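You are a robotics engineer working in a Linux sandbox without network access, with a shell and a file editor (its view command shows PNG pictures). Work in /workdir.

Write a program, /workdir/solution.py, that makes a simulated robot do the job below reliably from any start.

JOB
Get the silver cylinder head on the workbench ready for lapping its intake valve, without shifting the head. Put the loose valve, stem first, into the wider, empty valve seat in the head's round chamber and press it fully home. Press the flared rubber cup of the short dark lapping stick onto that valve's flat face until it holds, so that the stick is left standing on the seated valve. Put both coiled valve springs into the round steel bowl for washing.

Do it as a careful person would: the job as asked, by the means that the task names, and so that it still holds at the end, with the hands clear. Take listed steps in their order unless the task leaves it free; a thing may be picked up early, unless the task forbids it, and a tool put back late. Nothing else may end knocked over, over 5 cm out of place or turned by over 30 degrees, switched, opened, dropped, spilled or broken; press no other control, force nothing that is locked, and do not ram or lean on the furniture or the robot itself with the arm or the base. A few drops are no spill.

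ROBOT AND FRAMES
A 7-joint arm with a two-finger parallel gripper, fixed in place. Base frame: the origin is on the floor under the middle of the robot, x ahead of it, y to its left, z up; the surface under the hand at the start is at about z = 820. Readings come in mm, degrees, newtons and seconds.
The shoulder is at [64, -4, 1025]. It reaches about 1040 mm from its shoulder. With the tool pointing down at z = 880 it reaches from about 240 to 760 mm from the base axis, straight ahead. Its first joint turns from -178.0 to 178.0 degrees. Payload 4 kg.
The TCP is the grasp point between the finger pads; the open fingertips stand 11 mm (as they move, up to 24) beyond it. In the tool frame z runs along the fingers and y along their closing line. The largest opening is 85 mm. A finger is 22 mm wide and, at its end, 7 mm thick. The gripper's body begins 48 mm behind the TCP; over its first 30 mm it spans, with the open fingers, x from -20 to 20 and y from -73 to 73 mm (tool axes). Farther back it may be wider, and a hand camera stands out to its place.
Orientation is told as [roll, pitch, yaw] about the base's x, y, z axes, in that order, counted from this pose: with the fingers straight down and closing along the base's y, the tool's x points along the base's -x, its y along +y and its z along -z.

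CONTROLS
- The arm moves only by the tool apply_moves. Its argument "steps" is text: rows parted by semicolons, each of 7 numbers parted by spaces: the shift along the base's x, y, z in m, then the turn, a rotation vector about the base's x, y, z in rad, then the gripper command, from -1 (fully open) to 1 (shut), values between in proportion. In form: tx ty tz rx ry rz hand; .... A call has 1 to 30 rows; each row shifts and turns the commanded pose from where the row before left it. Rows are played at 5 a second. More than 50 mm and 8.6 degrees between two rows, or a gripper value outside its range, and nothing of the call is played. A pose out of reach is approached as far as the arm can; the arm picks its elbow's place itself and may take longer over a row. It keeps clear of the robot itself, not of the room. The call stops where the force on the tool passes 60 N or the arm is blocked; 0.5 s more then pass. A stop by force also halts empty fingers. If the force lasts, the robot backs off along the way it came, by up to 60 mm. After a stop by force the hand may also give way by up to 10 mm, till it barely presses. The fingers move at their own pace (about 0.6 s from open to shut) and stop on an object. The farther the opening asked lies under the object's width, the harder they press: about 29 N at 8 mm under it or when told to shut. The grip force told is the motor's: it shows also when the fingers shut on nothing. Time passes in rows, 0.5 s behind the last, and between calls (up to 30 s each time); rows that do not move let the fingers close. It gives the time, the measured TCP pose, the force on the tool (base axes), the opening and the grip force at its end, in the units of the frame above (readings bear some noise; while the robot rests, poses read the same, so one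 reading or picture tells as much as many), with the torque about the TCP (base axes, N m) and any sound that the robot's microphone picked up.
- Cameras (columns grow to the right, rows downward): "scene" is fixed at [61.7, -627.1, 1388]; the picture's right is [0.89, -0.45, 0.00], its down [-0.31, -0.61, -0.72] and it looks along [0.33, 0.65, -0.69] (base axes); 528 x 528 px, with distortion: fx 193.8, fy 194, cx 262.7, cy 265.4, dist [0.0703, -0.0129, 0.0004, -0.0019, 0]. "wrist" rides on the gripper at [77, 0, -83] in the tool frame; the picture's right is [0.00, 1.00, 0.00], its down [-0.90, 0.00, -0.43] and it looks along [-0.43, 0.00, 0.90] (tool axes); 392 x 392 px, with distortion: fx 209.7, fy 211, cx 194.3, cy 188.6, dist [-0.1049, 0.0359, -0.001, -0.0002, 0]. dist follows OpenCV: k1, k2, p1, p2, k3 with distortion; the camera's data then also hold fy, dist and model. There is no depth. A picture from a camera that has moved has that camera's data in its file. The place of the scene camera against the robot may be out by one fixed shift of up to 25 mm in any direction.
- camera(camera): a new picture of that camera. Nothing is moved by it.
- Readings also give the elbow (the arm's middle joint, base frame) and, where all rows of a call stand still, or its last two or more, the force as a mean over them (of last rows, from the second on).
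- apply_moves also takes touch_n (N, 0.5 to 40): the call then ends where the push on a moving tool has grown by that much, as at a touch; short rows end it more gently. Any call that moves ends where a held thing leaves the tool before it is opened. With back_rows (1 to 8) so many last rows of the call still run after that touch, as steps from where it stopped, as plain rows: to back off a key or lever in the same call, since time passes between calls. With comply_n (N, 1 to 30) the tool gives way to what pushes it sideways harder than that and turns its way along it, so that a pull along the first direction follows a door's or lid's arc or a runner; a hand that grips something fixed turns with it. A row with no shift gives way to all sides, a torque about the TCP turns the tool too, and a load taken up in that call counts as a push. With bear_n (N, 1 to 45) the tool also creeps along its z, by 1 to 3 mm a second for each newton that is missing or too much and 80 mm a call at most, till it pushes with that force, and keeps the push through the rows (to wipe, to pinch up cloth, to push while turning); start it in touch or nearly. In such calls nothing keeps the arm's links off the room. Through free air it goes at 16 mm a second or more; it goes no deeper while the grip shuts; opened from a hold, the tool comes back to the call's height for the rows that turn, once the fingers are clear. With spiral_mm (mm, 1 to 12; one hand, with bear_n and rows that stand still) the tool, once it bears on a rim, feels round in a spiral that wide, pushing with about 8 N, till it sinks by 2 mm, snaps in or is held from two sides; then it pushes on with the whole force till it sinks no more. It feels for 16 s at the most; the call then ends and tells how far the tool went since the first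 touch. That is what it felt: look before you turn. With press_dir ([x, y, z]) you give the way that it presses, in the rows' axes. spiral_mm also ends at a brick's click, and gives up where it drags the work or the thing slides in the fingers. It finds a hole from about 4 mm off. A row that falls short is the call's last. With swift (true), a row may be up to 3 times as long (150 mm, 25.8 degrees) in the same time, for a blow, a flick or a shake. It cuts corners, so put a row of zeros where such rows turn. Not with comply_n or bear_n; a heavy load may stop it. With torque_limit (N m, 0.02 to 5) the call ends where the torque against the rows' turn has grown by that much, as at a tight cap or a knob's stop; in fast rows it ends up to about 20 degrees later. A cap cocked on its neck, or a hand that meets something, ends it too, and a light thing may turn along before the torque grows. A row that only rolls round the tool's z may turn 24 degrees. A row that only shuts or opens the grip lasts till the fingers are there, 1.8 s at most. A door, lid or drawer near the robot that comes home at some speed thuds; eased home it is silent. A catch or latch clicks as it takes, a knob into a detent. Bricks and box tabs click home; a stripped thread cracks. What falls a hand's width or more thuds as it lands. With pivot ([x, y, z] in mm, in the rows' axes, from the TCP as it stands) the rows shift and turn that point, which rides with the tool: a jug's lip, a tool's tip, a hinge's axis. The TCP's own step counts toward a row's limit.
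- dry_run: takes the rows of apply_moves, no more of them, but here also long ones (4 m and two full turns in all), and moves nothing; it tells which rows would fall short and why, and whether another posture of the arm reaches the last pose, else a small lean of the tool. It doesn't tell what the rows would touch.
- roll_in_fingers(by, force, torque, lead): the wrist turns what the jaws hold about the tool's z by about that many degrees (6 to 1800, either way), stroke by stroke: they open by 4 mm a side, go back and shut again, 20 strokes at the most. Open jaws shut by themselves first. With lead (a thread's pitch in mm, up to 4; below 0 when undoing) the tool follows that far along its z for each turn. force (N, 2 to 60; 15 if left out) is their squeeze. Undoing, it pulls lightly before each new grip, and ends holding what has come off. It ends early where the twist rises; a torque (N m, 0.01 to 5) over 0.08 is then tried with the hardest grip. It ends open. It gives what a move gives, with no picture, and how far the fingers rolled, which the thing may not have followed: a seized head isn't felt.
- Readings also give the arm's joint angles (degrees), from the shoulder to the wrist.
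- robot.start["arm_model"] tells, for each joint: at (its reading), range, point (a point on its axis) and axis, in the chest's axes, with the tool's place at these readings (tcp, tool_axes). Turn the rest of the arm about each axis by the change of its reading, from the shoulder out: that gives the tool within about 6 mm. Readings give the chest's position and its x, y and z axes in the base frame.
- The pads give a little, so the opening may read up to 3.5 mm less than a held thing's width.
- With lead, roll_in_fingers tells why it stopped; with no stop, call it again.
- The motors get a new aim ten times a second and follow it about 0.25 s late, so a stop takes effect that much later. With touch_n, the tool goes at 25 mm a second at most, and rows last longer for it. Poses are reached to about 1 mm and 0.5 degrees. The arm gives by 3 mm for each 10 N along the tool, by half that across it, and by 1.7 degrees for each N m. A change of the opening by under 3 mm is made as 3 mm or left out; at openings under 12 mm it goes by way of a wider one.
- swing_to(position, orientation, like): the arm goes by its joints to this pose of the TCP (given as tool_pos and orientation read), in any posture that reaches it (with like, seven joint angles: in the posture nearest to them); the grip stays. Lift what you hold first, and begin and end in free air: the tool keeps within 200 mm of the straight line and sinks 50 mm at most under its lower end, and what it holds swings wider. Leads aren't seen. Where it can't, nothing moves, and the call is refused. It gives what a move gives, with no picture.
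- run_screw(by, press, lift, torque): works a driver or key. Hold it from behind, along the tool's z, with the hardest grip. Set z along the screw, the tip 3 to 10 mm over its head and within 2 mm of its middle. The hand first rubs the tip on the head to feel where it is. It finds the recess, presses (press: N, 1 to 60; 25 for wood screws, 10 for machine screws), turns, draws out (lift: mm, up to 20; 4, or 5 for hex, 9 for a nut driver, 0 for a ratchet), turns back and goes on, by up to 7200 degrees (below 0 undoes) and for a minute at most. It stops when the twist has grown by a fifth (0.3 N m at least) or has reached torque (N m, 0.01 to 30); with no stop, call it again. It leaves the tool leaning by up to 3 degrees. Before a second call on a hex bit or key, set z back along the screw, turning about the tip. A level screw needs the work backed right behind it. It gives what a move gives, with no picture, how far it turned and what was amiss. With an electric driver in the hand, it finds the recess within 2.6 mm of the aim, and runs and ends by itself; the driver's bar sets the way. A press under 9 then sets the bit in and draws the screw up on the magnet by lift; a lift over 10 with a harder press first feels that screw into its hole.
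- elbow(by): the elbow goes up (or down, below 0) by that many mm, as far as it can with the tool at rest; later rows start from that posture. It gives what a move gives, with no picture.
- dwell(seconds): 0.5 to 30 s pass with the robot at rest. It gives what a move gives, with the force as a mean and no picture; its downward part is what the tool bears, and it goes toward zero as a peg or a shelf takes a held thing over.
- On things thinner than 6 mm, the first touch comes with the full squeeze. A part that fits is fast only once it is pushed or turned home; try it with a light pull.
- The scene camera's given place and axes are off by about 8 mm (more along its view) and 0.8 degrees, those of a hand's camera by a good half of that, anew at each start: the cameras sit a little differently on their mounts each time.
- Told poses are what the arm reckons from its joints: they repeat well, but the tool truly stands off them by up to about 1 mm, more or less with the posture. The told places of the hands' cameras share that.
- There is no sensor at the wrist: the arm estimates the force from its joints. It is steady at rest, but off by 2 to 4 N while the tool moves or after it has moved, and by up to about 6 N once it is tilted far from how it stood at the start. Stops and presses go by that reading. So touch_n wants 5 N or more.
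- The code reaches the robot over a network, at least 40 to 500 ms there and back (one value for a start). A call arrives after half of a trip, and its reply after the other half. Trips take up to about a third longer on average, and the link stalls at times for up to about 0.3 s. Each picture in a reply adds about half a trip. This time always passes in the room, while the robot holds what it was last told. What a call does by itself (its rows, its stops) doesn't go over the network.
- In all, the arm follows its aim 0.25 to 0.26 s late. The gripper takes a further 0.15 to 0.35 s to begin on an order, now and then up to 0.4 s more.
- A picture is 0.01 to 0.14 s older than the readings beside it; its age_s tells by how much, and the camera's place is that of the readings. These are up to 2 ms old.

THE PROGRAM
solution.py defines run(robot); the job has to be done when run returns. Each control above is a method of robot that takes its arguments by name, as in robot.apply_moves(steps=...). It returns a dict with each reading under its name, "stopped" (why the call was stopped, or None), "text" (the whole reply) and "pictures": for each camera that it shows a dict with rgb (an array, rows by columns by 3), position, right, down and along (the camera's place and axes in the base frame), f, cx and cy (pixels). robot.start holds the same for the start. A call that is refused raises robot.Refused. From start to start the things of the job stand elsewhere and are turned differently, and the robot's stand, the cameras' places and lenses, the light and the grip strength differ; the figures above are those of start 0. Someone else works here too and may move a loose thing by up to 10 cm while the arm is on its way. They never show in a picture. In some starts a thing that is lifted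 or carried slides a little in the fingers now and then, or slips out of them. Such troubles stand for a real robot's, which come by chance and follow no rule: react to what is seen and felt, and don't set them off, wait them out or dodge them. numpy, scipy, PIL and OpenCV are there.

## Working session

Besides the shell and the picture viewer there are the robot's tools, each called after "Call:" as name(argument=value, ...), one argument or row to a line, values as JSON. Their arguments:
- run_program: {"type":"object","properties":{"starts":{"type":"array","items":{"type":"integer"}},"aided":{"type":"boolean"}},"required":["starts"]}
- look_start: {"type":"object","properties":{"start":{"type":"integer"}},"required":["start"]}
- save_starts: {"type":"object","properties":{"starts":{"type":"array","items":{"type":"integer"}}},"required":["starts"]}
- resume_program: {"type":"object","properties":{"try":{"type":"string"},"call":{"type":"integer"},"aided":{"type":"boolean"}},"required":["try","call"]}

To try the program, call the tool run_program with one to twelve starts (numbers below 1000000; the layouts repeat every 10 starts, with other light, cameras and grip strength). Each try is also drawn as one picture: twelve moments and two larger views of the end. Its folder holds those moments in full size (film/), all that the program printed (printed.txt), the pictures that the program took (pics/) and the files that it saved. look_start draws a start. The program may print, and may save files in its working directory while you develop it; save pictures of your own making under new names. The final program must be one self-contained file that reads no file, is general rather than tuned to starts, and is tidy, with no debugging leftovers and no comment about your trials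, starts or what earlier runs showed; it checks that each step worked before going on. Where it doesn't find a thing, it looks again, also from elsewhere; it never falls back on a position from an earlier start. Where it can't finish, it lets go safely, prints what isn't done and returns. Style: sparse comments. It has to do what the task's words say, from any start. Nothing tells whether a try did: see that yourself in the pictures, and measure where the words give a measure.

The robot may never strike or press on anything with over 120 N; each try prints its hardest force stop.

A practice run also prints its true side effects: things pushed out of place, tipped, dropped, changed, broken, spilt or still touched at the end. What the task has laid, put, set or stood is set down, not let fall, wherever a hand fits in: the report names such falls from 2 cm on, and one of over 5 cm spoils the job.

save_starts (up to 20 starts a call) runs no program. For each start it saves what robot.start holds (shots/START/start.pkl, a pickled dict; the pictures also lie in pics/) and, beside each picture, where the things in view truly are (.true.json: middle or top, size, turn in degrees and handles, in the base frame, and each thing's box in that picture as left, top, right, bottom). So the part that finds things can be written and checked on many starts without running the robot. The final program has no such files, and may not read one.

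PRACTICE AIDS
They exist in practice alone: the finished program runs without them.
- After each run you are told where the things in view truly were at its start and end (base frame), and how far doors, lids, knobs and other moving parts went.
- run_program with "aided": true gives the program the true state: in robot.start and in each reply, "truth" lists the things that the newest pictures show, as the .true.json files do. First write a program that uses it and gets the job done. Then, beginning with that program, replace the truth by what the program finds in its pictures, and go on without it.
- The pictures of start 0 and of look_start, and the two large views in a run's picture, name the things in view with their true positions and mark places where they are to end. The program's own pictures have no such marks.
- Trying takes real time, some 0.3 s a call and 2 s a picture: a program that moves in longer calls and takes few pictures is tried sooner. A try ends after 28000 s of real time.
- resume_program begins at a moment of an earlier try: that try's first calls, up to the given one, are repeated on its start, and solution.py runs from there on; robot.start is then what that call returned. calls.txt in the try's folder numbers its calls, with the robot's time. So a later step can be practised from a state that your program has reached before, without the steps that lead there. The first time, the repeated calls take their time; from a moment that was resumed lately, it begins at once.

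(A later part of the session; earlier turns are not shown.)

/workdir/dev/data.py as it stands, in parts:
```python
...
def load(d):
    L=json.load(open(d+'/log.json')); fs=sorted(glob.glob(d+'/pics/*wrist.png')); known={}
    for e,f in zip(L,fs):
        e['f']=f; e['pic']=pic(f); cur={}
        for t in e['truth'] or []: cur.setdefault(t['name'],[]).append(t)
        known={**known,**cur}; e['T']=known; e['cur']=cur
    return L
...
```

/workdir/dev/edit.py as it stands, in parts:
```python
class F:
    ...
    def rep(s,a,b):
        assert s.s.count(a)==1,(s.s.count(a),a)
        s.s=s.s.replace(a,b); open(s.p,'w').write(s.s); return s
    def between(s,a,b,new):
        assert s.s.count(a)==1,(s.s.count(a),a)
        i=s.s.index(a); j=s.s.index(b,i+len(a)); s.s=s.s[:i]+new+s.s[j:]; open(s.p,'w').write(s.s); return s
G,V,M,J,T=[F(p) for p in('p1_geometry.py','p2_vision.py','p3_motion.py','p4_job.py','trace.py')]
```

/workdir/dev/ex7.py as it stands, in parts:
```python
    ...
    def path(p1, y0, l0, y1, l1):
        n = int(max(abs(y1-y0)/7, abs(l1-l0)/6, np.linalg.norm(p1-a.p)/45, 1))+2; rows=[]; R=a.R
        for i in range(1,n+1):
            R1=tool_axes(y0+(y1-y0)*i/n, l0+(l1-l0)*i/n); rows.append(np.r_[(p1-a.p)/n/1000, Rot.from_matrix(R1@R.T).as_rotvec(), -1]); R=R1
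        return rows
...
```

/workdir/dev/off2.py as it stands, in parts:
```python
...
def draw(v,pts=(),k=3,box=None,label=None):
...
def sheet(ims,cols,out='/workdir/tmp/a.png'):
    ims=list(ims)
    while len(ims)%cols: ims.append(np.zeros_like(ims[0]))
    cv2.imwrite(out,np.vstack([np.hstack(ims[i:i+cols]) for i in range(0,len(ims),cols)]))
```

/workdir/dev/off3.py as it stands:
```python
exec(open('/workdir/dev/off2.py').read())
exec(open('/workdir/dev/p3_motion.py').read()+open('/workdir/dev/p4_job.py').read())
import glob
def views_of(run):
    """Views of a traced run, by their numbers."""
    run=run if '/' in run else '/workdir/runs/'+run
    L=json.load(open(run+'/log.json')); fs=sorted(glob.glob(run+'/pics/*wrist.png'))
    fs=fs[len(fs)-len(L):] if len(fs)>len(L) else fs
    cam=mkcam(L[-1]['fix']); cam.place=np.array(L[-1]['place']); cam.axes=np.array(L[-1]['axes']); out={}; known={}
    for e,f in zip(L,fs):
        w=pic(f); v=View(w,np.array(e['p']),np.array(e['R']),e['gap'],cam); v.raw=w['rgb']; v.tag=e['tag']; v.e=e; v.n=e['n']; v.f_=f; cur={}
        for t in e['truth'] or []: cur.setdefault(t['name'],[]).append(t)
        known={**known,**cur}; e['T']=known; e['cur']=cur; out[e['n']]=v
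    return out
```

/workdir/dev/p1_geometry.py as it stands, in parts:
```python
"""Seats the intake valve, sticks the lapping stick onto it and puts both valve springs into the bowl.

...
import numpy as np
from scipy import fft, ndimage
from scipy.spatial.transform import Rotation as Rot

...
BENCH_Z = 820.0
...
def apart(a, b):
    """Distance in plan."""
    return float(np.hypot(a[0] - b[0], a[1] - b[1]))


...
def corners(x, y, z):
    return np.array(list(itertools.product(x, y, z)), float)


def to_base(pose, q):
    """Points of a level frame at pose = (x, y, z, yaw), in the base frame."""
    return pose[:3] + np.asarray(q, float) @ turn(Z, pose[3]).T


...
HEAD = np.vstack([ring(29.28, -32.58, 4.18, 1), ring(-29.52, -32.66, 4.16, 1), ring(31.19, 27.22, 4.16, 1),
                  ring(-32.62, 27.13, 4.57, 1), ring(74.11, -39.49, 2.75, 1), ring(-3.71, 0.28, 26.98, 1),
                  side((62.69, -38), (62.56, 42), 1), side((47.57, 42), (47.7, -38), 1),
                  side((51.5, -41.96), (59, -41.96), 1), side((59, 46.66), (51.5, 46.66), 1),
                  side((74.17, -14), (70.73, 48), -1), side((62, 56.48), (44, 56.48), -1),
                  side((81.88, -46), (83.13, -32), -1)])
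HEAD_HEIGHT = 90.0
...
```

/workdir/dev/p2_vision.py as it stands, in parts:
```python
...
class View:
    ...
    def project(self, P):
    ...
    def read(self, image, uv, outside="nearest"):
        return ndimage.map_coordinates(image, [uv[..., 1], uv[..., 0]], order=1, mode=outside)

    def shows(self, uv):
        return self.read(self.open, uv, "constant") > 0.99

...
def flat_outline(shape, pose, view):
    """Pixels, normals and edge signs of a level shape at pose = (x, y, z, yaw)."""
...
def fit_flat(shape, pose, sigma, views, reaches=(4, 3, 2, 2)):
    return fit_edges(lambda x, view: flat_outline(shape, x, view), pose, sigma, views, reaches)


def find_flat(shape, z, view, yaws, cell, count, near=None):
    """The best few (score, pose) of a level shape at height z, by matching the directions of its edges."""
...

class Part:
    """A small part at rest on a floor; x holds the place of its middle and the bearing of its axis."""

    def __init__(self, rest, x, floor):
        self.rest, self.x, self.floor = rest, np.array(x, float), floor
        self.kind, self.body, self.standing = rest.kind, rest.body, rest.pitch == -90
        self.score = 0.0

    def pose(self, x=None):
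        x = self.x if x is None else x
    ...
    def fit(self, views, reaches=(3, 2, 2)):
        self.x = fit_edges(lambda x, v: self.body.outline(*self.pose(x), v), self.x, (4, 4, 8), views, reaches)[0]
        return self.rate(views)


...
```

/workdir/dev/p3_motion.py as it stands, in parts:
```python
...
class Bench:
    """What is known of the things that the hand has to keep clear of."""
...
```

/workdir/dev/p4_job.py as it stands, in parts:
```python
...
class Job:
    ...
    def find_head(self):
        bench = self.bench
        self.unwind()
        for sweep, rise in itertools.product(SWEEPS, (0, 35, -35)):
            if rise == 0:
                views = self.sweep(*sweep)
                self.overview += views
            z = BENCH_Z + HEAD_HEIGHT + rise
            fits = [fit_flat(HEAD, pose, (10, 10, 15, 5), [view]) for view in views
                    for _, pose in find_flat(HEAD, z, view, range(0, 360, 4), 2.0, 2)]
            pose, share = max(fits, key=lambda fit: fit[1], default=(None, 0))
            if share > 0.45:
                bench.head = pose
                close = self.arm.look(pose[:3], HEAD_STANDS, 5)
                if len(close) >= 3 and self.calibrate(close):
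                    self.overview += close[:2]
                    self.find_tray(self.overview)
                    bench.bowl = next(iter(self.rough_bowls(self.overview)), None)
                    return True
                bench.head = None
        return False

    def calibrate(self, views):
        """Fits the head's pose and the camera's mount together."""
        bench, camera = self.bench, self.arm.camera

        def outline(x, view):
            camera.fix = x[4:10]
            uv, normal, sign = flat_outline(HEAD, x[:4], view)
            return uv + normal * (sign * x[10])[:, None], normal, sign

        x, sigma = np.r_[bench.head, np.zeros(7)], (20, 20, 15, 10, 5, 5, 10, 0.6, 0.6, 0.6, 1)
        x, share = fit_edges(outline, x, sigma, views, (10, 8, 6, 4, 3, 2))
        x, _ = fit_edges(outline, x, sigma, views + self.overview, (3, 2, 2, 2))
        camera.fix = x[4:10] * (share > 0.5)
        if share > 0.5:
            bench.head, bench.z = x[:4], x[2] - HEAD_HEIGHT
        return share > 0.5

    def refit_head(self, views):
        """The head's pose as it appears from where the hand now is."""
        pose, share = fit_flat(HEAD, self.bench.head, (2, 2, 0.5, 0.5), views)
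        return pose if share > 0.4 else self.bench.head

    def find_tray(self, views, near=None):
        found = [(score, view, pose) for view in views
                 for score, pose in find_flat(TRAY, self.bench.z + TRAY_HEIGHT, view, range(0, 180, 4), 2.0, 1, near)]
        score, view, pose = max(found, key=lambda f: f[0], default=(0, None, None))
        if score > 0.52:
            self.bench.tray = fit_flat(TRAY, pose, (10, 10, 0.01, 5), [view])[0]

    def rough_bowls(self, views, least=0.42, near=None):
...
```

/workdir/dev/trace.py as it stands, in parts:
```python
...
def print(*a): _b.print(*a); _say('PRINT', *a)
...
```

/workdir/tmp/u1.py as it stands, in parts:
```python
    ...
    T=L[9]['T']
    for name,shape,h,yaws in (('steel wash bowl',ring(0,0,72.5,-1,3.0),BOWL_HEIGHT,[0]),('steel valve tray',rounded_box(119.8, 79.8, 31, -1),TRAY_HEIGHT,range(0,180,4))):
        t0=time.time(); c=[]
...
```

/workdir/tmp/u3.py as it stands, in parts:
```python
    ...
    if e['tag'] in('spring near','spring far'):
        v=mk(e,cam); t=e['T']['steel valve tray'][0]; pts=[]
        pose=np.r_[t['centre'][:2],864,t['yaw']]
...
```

```bash
cd /workdir; cat dev/edit.py; cat > tmp/e1.py <<'E'
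exec(open('/workdir/dev/edit.py').read())
G.rep("from scipy import fft, ndimage\n","from scipy import fft, ndimage, optimize\n")
J.between("    def calibrate(self, views):","    def refit_head(",'''    def calibrate(self, views):
        """Fits the head's pose and the camera's mount together, beginning from where each view has the head."""
        bench, camera = self.bench, self.arm.camera
        camera.fix, marks = np.zeros(6), []
        for view in views:
            pose, share = head_in(view, bench.head[2], bench.head[3] + np.array([-3, 0, 3]), bench.head)
            if share > 0.45:
                marks.append((view, flat_outline(HEAD, pose, view)[0]))
        if len(marks) < 3:
            return False

        def outline(x, view):
            camera.fix = x[4:10]
            uv, normal, sign = flat_outline(HEAD, x[:4], view)
            return uv + normal * (sign * x[10])[:, None], normal, sign

        def misfit(x):
            return np.concatenate([(outline(x, view)[0] - uv).ravel() for view, uv in marks] + [(x / sigma)[4:]])

        sigma = np.array([20, 20, 15, 10, 5, 5, 10, 0.6, 0.6, 0.6, 1])
        x = optimize.least_squares(misfit, np.r_[bench.head, np.zeros(7)], loss="soft_l1", x_scale=sigma).x
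        x, share = fit_edges(outline, x, sigma, views, (4, 3, 2))
        x, _ = fit_edges(outline, x, sigma, views + self.overview, (3, 2, 2, 2))
        camera.fix = x[4:10] * (share > 0.6)
        if share > 0.6:
            bench.head, bench.z = x[:4], x[2] - HEAD_HEIGHT
        return share > 0.6

''')
J.rep('''            z = BENCH_Z + HEAD_HEIGHT + rise
            fits = [fit_flat(HEAD, pose, (10, 10, 15, 5), [view]) for view in views
                    for _, pose in find_flat(HEAD, z, view, range(0, 360, 4), 2.0, 2)]
''','''            fits = [head_in(view, BENCH_Z + HEAD_HEIGHT + rise, range(0, 360, 4)) for view in views]
''')
J.rep("if len(close) >= 3 and self.calibrate(close):","if self.calibrate(close):")
V.rep('''class Part:
''','''def head_in(view, z, yaws, near=None):
    """The head's pose in one picture, and the share of its outline that matches."""
    fits = [fit_flat(HEAD, pose, (10, 10, 15, 5), [view]) for _, pose in find_flat(HEAD, z, view, yaws, 2.0, 2, near)]
    return max(fits, key=lambda fit: fit[1], default=(None, 0))


class Part:
''')
E
python3 tmp/e1.py; cat > tmp/v2.py <<'E'
exec(open('/workdir/dev/off3.py').read())
_fe=fit_edges
def fit_edges(o,x,*a):
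    r=_fe(o,x,*a)
    if len(x)==11: print('  share %.2f'%r[1],end='')
    return r
import os
out={}
for run in sorted(glob.glob('/workdir/runs/019*')+glob.glob('/workdir/runs/02*')):
    Vs=views_of(run); cam=Vs[1].camera; old=cam.fix.copy(); cam.fix=np.zeros(6)
    k=next(n for n in Vs if Vs[n].tag=='find_head'); ov=[Vs[n] for n in range(1,k)]; close=[Vs[n] for n in range(k,k+5)]
    job=Job.__new__(Job); job.bench=Bench([0,0,3000]); job.arm=types.SimpleNamespace(camera=cam); job.overview=ov
    job.bench.head=np.array(close[0].e['head']); t=time.time()
    print(run[-11:],end=''); ok=job.calibrate(close); print(' ',ok,job.bench.head,cam.fix,'d',job.bench.head-Vs[k+5].e['head'],round(time.time()-t,1))
    out[os.path.basename(run)]=dict(head=job.bench.head.tolist(),fix=cam.fix.tolist())
json.dump(out,open('/workdir/tmp/cal2.json','w'))
E
python3 tmp/v2.py
```

```text
class F:
    def __init__(s,p): s.p='/workdir/dev/'+p; s.s=open(s.p).read()
    def rep(s,a,b):
        assert s.s.count(a)==1,(s.s.count(a),a)
        s.s=s.s.replace(a,b); open(s.p,'w').write(s.s); return s
    def between(s,a,b,new):
        assert s.s.count(a)==1,(s.s.count(a),a)
        i=s.s.index(a); j=s.s.index(b,i+len(a)); s.s=s.s[:i]+new+s.s[j:]; open(s.p,'w').write(s.s); return s
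G,V,M,J,T=[F(p) for p in('p1_geometry.py','p2_vision.py','p3_motion.py','p4_job.py','trace.py')]
/019_start8  share 0.93  share 0.91  True [ 523.86 -180.07  909.86   -0.12] [ 0.86 -1.66 -0.6  -0.28  0.13 -0.38] d [ 0.    0.   -0.    0.01] 0.9
020_start40  share 0.94  share 0.90  True [ 523.99 -230.02  910.22   -0.18] [-0.01 -0.58  0.34  0.07  0.4  -0.18] d [-0.   -0.    0.   -0.03] 0.9
020_start41  share 0.94  share 0.92  True [532.4  278.92 909.7   45.01] [-1.52  2.18  1.76 -0.54  0.15 -0.31] d [-0.   -0.   -0.02  0.03] 0.9
020_start43  share 0.92  share 0.90  True [568.3  313.44 910.01  44.95] [ 4.93 -0.85 -3.46  0.07  0.04  0.  ] d [ 0.01 -0.   -0.01  0.04] 0.9
021_start42  share 0.94  share 0.92  True [533.22 278.58 909.28  44.81] [-0.73  0.33  4.84 -0.24 -0.33  0.26] d [ 0. -0.  0.  0.] 0.9
021_start44  share 0.93  share 0.92  True [ 523.99 -180.09  910.99   -0.03] [ 0.29 -2.16 -5.09  0.26 -0.02 -0.01] d [ 0. -0.  0. -0.] 1.3
021_start45  share 0.91  share 0.87  True [ 523.58 -180.13  909.77   -0.11] [-0.78  3.45  0.77 -0.43 -0.28 -0.16] d [-0.   -0.    0.    0.01] 0.9
021_start49  share 0.94  share 0.93  True [533.25 277.75 909.91  44.74] [-3.93  0.35 -7.81 -0.29  0.11 -0.09] d [-0. -0. -0.  0.] 1.0
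022_start50  share 0.91  share 0.88  True [ 523.72 -230.2   909.49   -0.06] [-7.58  0.5  -5.22  0.07 -0.79  0.05] d [6.98 6.1  0.84 0.85] 1.2
022_start51  share 0.95  share 0.92  True [533.35 277.9  909.79  44.69] [ 3.98 -2.41  6.41 -0.57  0.74  0.49] d [-0.01 -0.01  0.01 -0.04] 0.8
022_start52  share 0.92  share 0.91  True [532.41 278.55 910.84  44.95] [ 1.72  1.59 -1.95  0.29  0.15 -0.01] d [ 0.   -0.    0.   -0.02] 0.8
022_start53  share 0.93  share 0.91  True [568.54 313.28 909.82  44.84] [-2.61 -1.83 -1.15  0.   -0.46  0.29] d [ 0.  0.  0. -0.] 0.8
022_start54  share 0.92  share 0.91  True [ 524.27 -179.84  910.27   -0.04] [ 1.44  1.04  5.97 -0.43  0.19  0.06] d [-0. -0.  0. -0.] 1.1
022_start55  share 0.93  share 0.91  True [ 523.01 -180.3   909.91   -0.11] [ 3.39 -3.66  1.03 -0.72  0.08 -0.01] d [ 0. -0.  0.  0.] 0.9
022_start56  share 0.93  share 0.91  True [ 523.73 -180.32  910.36   -0.15] [ 3.    1.39 -8.98  0.26  0.24 -0.4 ] d [ 0.  0. -0.  0.] 0.9
022_start57  share 0.93  share 0.90  True [ 523.65 -229.7   909.65   -0.09] [-0.68  5.51 -7.5  -0.32 -0.45  0.24] d [ 0.   -0.    0.   -0.01] 1.0
022_start58  share 0.91  share 0.88  True [ 523.57 -180.08  910.01   -0.1 ] [ 1.26  0.32 -1.31 -0.27  0.16  0.17] d [-0.   -0.    0.   -0.01] 0.8
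022_start59  share 0.94  share 0.92  True [533.46 278.   909.42  44.88] [ 4.64 -0.47  1.7  -0.23  0.15 -0.06] d [ 0.    0.   -0.    0.01] 1.2
022_start60  share 0.93  share 0.92  True [ 523.6  -230.12  909.22   -0.1 ] [ 3.24 -0.74  2.17 -0.02 -0.14  0.01] d [-0. -0.  0. -0.] 0.8
022_start63  share 0.91  share 0.88  True [568.55 313.56 909.98  44.86] [-3.45  1.54 -1.09  0.19 -0.15  0.2 ] d [ 0.    0.    0.   -0.01] 0.8
```

```bash
cd /workdir
sed -i 's/share > 0.6)/share > 0.7)/; s/if share > 0.6:/if share > 0.7:/; s/return share > 0.6$/return share > 0.7/' dev/p4_job.py; grep -n "share >" dev/p4_job.py
cat > dev/groups.py <<'E'
exec(open('/workdir/dev/off3.py').read())
import re,os,pickle
cal2=json.load(open('/workdir/tmp/cal2.json'))
NAMES={'valve':'intake valve','stick':'lapping stick','spring':'valve spring'}
def load_run(run):
    """job, views, groups [(ids, near, tag)]"""
    Vs=views_of(run); job=Job.__new__(Job); b=job.bench=Bench([0,0,3000]); L=list(Vs.values())
    if run in cal2: L[0].camera.fix=np.array(cal2[run]['fix']); b.head=np.array(cal2[run]['head'])
    else: b.head=np.array(L[10].e['head'])
    b.z=b.head[2]-90; job.arm=types.SimpleNamespace(held=None,camera=L[0].camera)
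    T={}
    for v in L[:12]: T={**v.e['T'],**T}
    b.bowl=np.r_[T['steel wash bowl'][0]['centre'][:2],b.z+59,0]
    t=T['steel valve tray'][0]; b.tray=np.r_[t['centre'][:2],b.z+44,t['turn']]
    groups={}
    for l in open('/workdir/runs/'+run+'/trace.txt'):
        m=re.search(r'candidates (\w+) \[([V\d, ]+)\] (\[[^\]]*\] )?->',l)
        if m:
            ids=tuple(int(a[1:]) for a in m[2].split(', '))
            if max(ids)>len(Vs) or any(Vs[i].e['held'] for i in ids): continue
            groups[ids]=None if not m[3] else np.array(m[3].strip('[] ').split(),float)[:3]
    return job,Vs,groups
def truths(views,kind):
    ts=[]
    for v in views[::-1]:
        for t in v.e['cur'].get(NAMES[kind],[]):
            if all(np.linalg.norm(np.subtract(t['centre'],o['centre']))>8 for o in ts): ts.append(t)
    return ts
TRACED=sorted(os.path.basename(r) for r in glob.glob('/workdir/runs/0*') if os.path.exists(r+'/trace.txt') and os.path.basename(r)>'019')
E
cat > tmp/v3.py <<'E'
exec(open('/workdir/dev/groups.py').read())
n=0
for run in TRACED:
    job,Vs,groups=load_run(run); print(run,len(groups)); n+=len(groups)
print(n); print(Vs[2].e['truth'][0]); print([t for v in Vs.values() for t in v.e['truth'] if t['name'] in('oil can','funnel')][:2])
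E
python3 tmp/v3.py 2>&1 | tail -25
```

```text
51:            if share > 0.45:
68:            if share > 0.45:
85:        camera.fix = x[4:10] * (share > 0.7)
86:        if share > 0.7:
88:        return share > 0.7
93:        return pose if share > 0.4 else self.bench.head
123:            if share > 0.4 and (rim is None or rim[0] > 0.15):
Traceback (most recent call last):
  File "/workdir/tmp/v3.py", line 4, in <module>
    job,Vs,groups=load_run(run); print(run,len(groups)); n+=len(groups)
                  ~~~~~~~~^^^^^
  File "<string>", line 14, in load_run
KeyError: 'turn'
```

```bash
cd /workdir; python3 - <<'E'
import json
L=json.load(open('/workdir/runs/022_start60/log.json'))
seen=set()
for e in L:
    for t in e['truth']:
        if t['name'] not in seen: seen.add(t['name']); print({k:v for k,v in t.items() if k not in('box','boxes')})
E
```

```text
{'name': 'intake valve', 'centre': [571.0, -403.0, 827.0], 'size': [25.0, 25.0, 68.0], 'yaw': 105.0, 'tilt': 82, 'foot_top_z': [808.0, 847.0]}
{'name': 'valve spring', 'centre': [390.0, -620.0, 840.0], 'size': [22.0, 22.0, 36.0], 'yaw': 90.0, 'tilt': 0, 'foot_top_z': [822.0, 858.0]}
{'name': 'steel wash bowl', 'centre': [309.0, -171.0, 850.0], 'size': [146.0, 142.0, 60.0], 'yaw': -26.0, 'tilt': 0, 'foot_top_z': [820.0, 880.0]}
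{'name': 'funnel', 'centre': [300.0, 260.0, 882.0], 'size': [135.0, 115.0, 125.0], 'yaw': 90.0, 'tilt': 0, 'foot_top_z': [820.0, 945.0]}
{'name': 'rubber mallet', 'centre': [460.0, 350.0, 849.0], 'size': [319.0, 101.0, 58.0], 'yaw': 100.0, 'tilt': 0, 'foot_top_z': [820.0, 878.0], 'handles': [[477.0, 252.0, 835.0]]}
{'name': 'paint brush', 'centre': [600.0, 280.0, 827.0], 'size': [187.0, 43.0, 14.0], 'yaw': 110.0, 'tilt': 0, 'foot_top_z': [820.0, 834.0], 'handles': [[619.0, 229.0, 826.0]]}
{'name': 'contact cleaner can', 'centre': [530.0, 500.0, 1403.0], 'size': [66.0, 66.0, 162.0], 'yaw': 20.0, 'tilt': 0, 'foot_top_z': [1322.0, 1483.0]}
{'name': 'coolant bottle', 'centre': [350.0, 500.0, 1433.0], 'size': [117.0, 58.0, 223.0], 'yaw': 2.0, 'tilt': 0, 'foot_top_z': [1322.0, 1545.0]}
{'name': 'oil can', 'centre': [280.0, 50.0, 913.0], 'size': [186.0, 78.0, 186.0], 'yaw': -110.0, 'tilt': 0, 'foot_top_z': [820.0, 1006.0], 'handles': [[249.0, -35.0, 880.0]]}
{'name': 'wire brush', 'centre': [492.0, 9.0, 828.0], 'size': [259.0, 52.0, 17.0], 'yaw': 70.0, 'tilt': 0, 'foot_top_z': [820.0, 837.0]}
{'name': 'labelled petrol bottle', 'centre': [800.0, 400.0, 921.0], 'size': [62.0, 59.0, 202.0], 'yaw': 90.0, 'tilt': 0, 'foot_top_z': [820.0, 1022.0]}
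{'name': 'valve paste tube', 'centre': [620.0, -80.0, 829.0], 'size': [19.0, 39.0, 62.0], 'yaw': 115.0, 'tilt': 87, 'foot_top_z': [818.0, 840.0]}
{'name': 'tube cap', 'centre': [628.0, -109.0, 830.0], 'size': [15.0, 14.0, 9.0], 'yaw': 115.0, 'tilt': 87, 'foot_top_z': [822.0, 838.0]}
{'name': 'exhaust valve', 'centre': [523.0, -217.0, 867.0], 'size': [21.0, 21.0, 68.0], 'yaw': -180.0, 'tilt': 0, 'foot_top_z': [833.0, 901.0]}
{'name': 'cylinder head', 'centre': [534.0, -235.0, 865.0], 'size': [152.0, 175.0, 90.0], 'yaw': -180.0, 'tilt': 0, 'foot_top_z': [820.0, 910.0]}
{'name': 'lapping stick', 'centre': [700.0, -380.0, 853.0], 'size': [18.0, 18.0, 66.0], 'yaw': 90.0, 'tilt': 0, 'foot_top_z': [820.0, 886.0]}
{'name': 'spring retainer', 'centre': [390.0, -500.0, 826.0], 'size': [19.0, 19.0, 7.0], 'yaw': 90.0, 'tilt': 0, 'foot_top_z': [822.0, 829.0]}
{'name': 'steel valve tray', 'centre': [400.0, -560.0, 842.0], 'size': [240.0, 160.0, 45.0], 'yaw': 96.0, 'tilt': 0, 'foot_top_z': [820.0, 865.0]}
{'name': 'intake valve guide', 'top': [523.0, -243.0, 834.0], 'size': [6.0, 6.0], 'yaw': -180.0}
{'name': 'cotton rag', 'centre': [572.0, -776.0, 821.0], 'corners': [[461.0, -668.0, 821.0], [465.0, -888.0, 822.0], [680.0, -882.0, 822.0], [680.0, -667.0, 822.0]], 'top_z': 831.0, 'own_corners': [[680.0, -882.0, 822.0], [680.0, -667.0, 822.0], [461.0, -668.0, 821.0], [465.0, -888.0, 822.0]], 'lies_open': 0.98}
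{'name': 'torch', 'centre': [270.0, -770.0, 842.0], 'size': [167.0, 44.0, 44.0], 'yaw': 105.0, 'tilt': 0, 'foot_top_z': [820.0, 864.0], 'handles': [[277.0, -792.0, 838.0]]}
```

```bash
cd /workdir; sed -i "s/t\['turn'\]/t['yaw']/" dev/groups.py; cat > tmp/v4.py <<'E'
exec(open('/workdir/dev/groups.py').read())
def fgmap(v,k=51):
    def excess(a,scale):
        u=np.clip(a*scale+128,0,255).astype(np.uint8); return a-(cv2.medianBlur(u,k)-128.0)/scale
    rgb=v.rgb
    tone=np.log((rgb.mean(2)+10)/90); tint=np.log((rgb[...,2]+12)/(rgb[...,0]+12))
    return np.clip(np.maximum(-excess(tone,50),0)/0.55+np.maximum(excess(tint,150),0)/0.24-0.3,0,1)
# all sightings of parts that are not in their first pose
ims=[]
for run in TRACED:
    job,Vs,groups=load_run(run)
    for ids,near in groups.items():
        if near is None: continue
        for i in ids:
            v=Vs[i]
            for kind in NAMES:
                for t in v.e['cur'].get(NAMES[kind],[]):
                    c=np.array(t['centre']); uv=v.project(c)
                    odd=(kind!='valve' and t['tilt']>20) or (kind=='valve' and c[2]<860 and min(apart(c,a) for a in [(571,-403),(571,-353),(688,190),(724,225)])>5)
                    if odd and v.shows(uv[None])[0] and apart(c,near)<120:
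                        key=(run,kind,tuple(np.round(c/10)))
                        if sum(k==key for k,_ in ims)>=3: continue
                        a=draw(v,k=2,box=(uv,50),label='%s %d %s'%(run[-2:],i,kind))
                        f=cv2.resize(cv2.getRectSubPix((255*fgmap(v)).astype(np.uint8),(100,100),tuple(map(float,uv))),(200,200))
                        ims.append((key,np.vstack([a,np.repeat(f[...,None],3,2)])))
print(len(ims)); sheet([i for _,i in ims][:40],10)
E
python3 tmp/v4.py
```

```text
25
```

View /workdir/tmp/a.png

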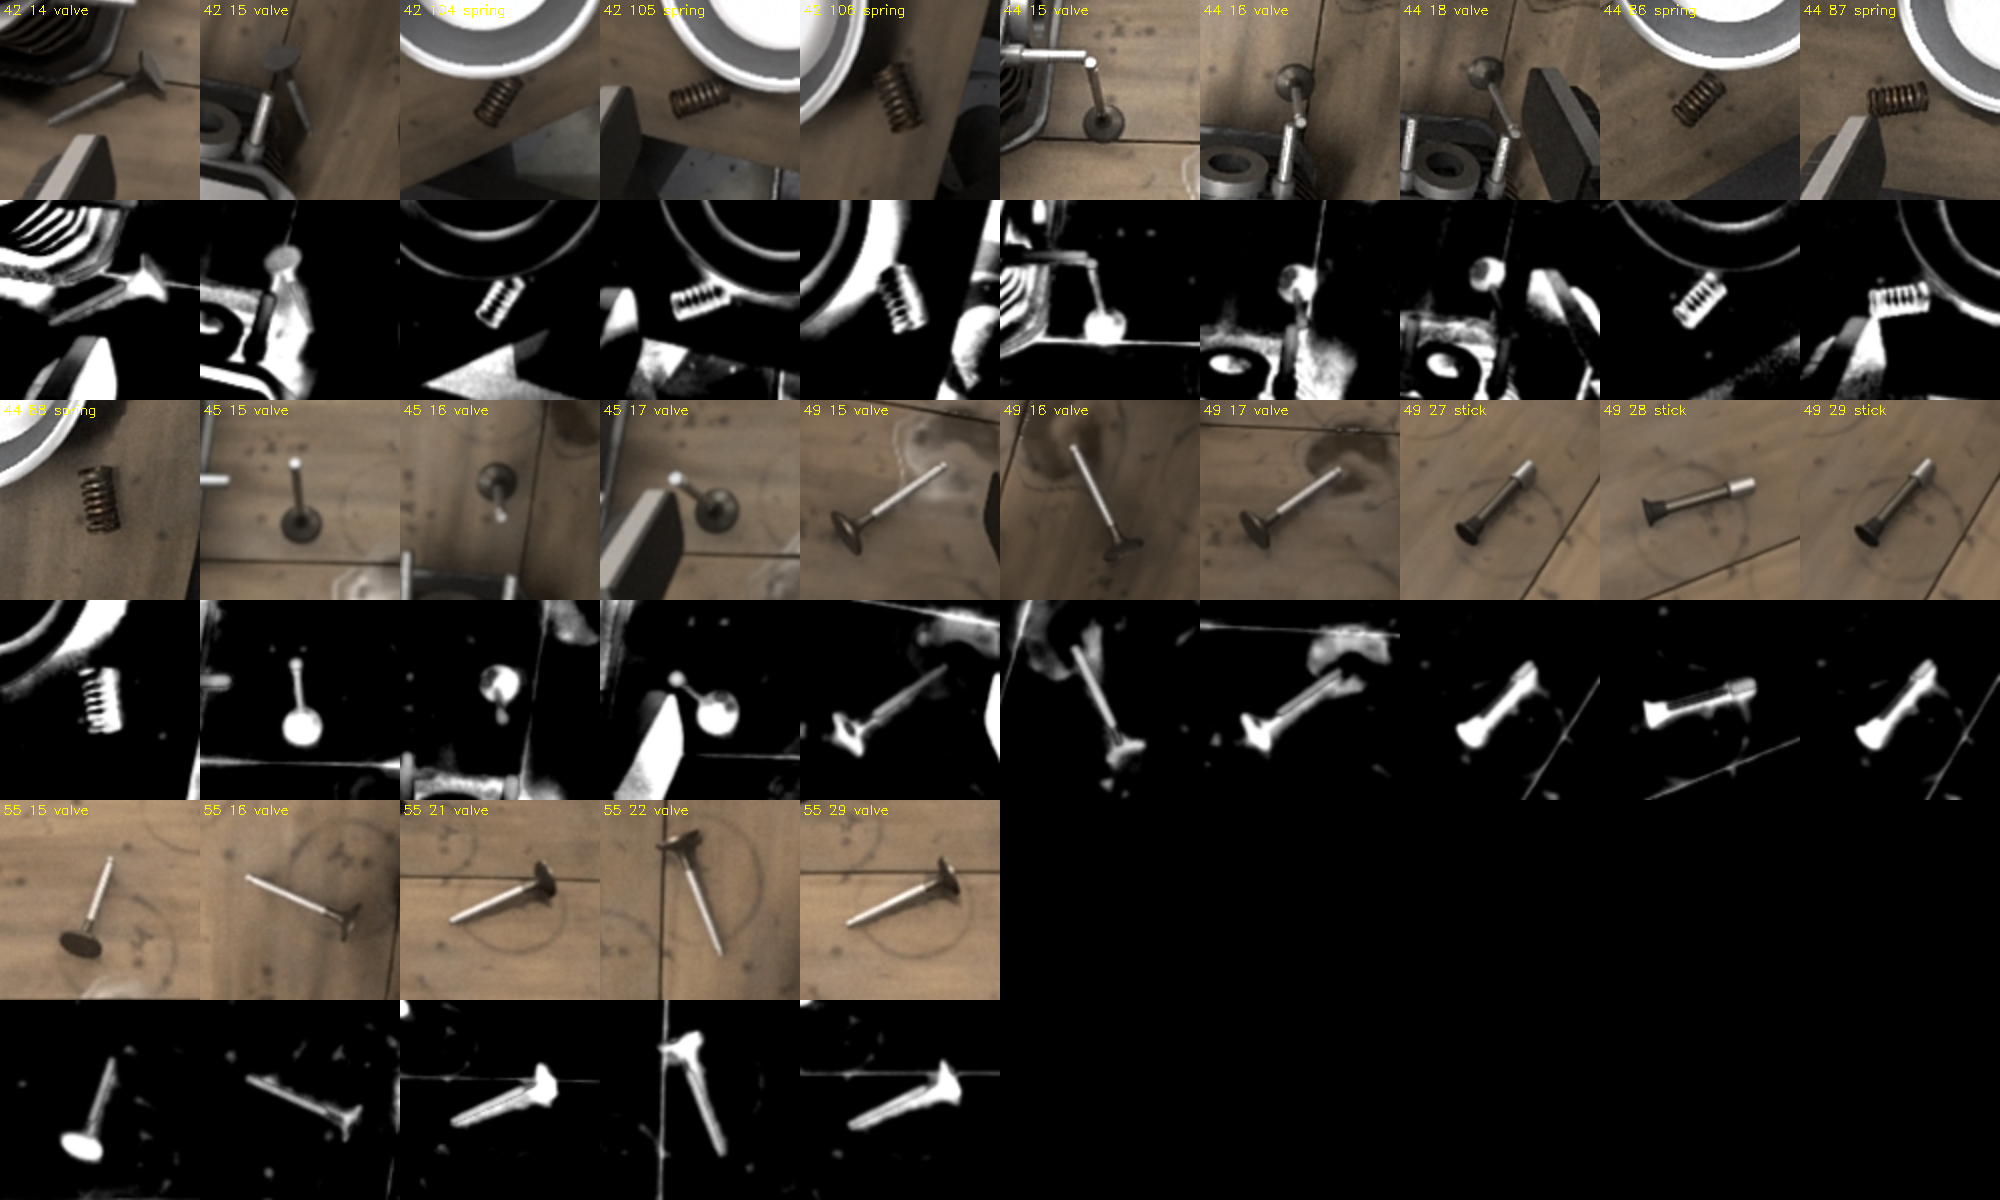

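```bash
cd /workdir; cat > tmp/v5.py <<'E'
exec(open('/workdir/dev/groups.py').read())
job,Vs,groups=load_run('022_start50'); head=job.bench.head
B=eval(sys.argv[1])
def edges(low,high):
    c=corners(*zip(low,high)); return np.vstack([np.linspace(a,b,25) for a,b in itertools.combinations(c,2) if (a!=b).sum()==1])
ims=[]
for n in (7,8,9,11,12,27,29,6):
    v=Vs[n]; pts=[(v.project(to_base(head,edges(*b))),col) for b,col in zip(B,[(0,255,0),(0,0,255),(255,0,0),(0,255,255),(255,0,255),(255,255,0),(0,128,255)])]
    ims.append(draw(v,pts,k=2,box=(np.clip(v.project(head[:3]-30*Z),120,270),120),label=str(n)))
sheet(ims,4)
E
python3 tmp/v5.py "[((-64,-57,-90),(86,60,0)),((-27,-91,-34),(-19,-57,-24)),((18,-91,-54),(26,-57,-44)),((-18,-66,-58),(18,-57,-20)),((-31,60,-62),(29,85,-19))]"
```

```text
(no output)
```

View /workdir/tmp/a.png

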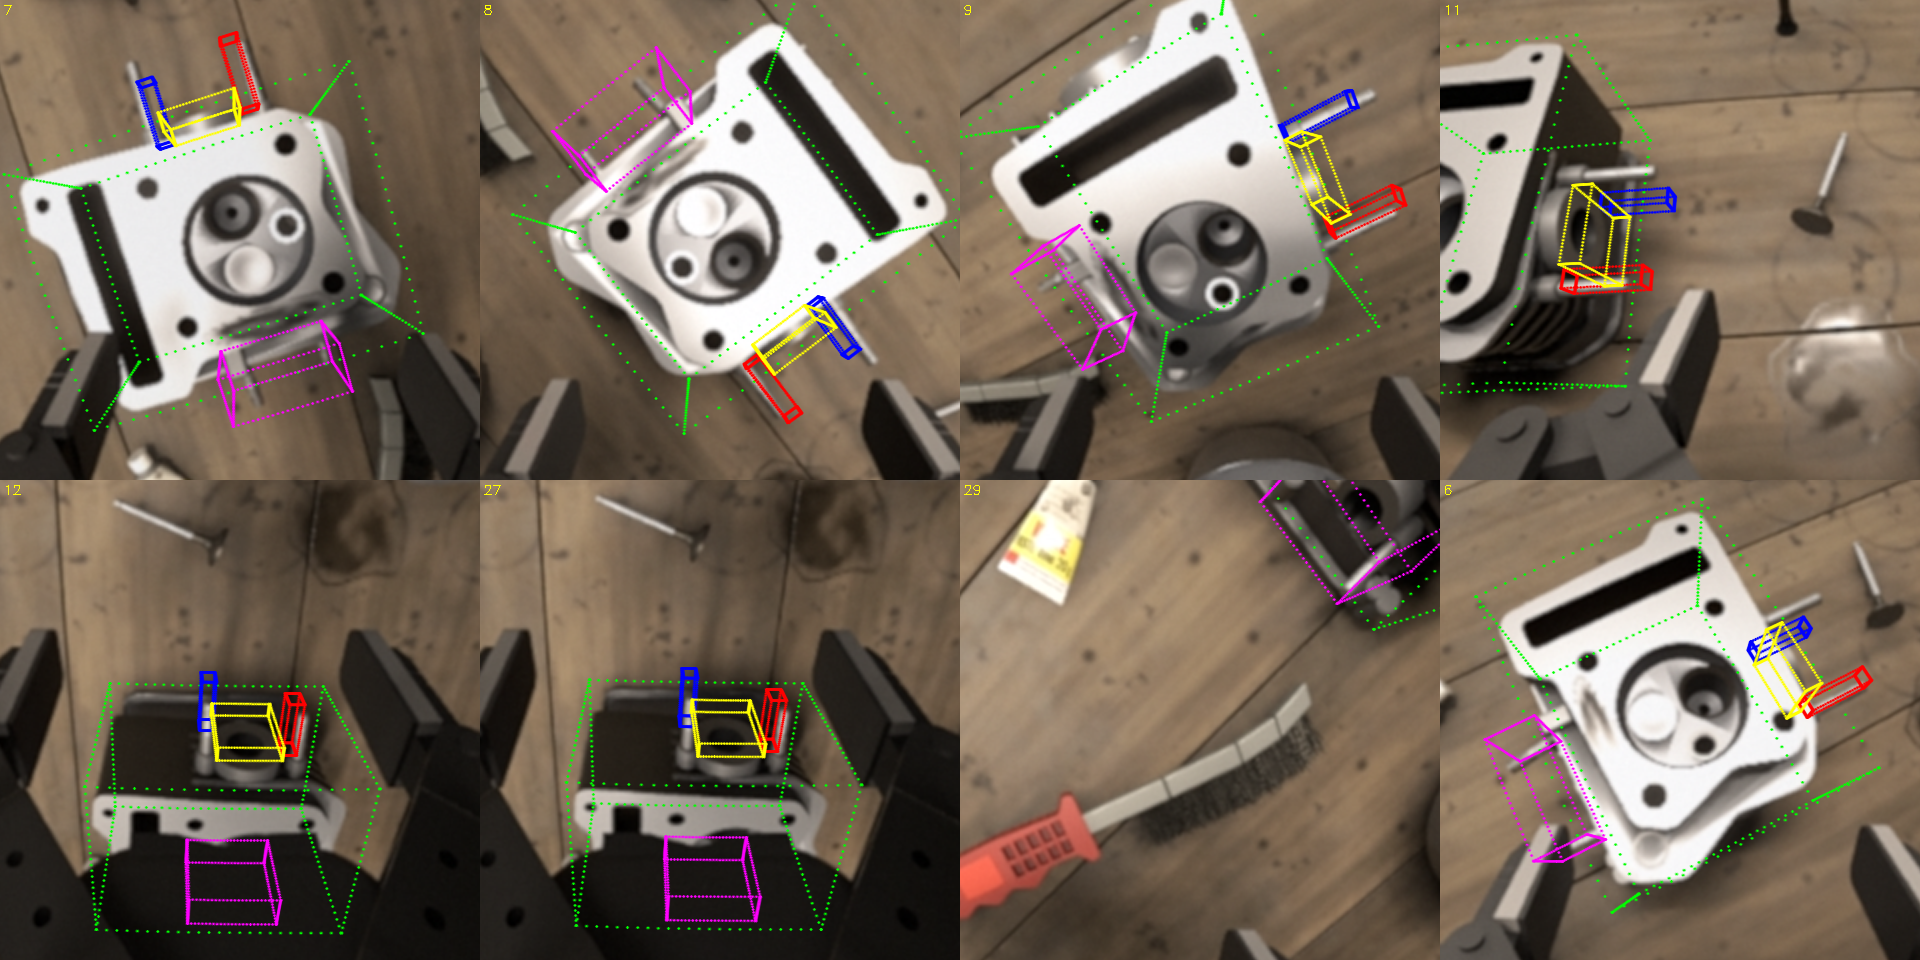

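```bash
cd /workdir; python3 tmp/v5.py "[((-64,-57,-90),(86,60,0)),((-30,-90,-32),(-21,-50,-23)),((19,-90,-32),(28,-50,-23)),((-19,-62,-46),(18,-50,-9)),((-31,60,-62),(29,85,-19))]"
```

```text
(no output)
```

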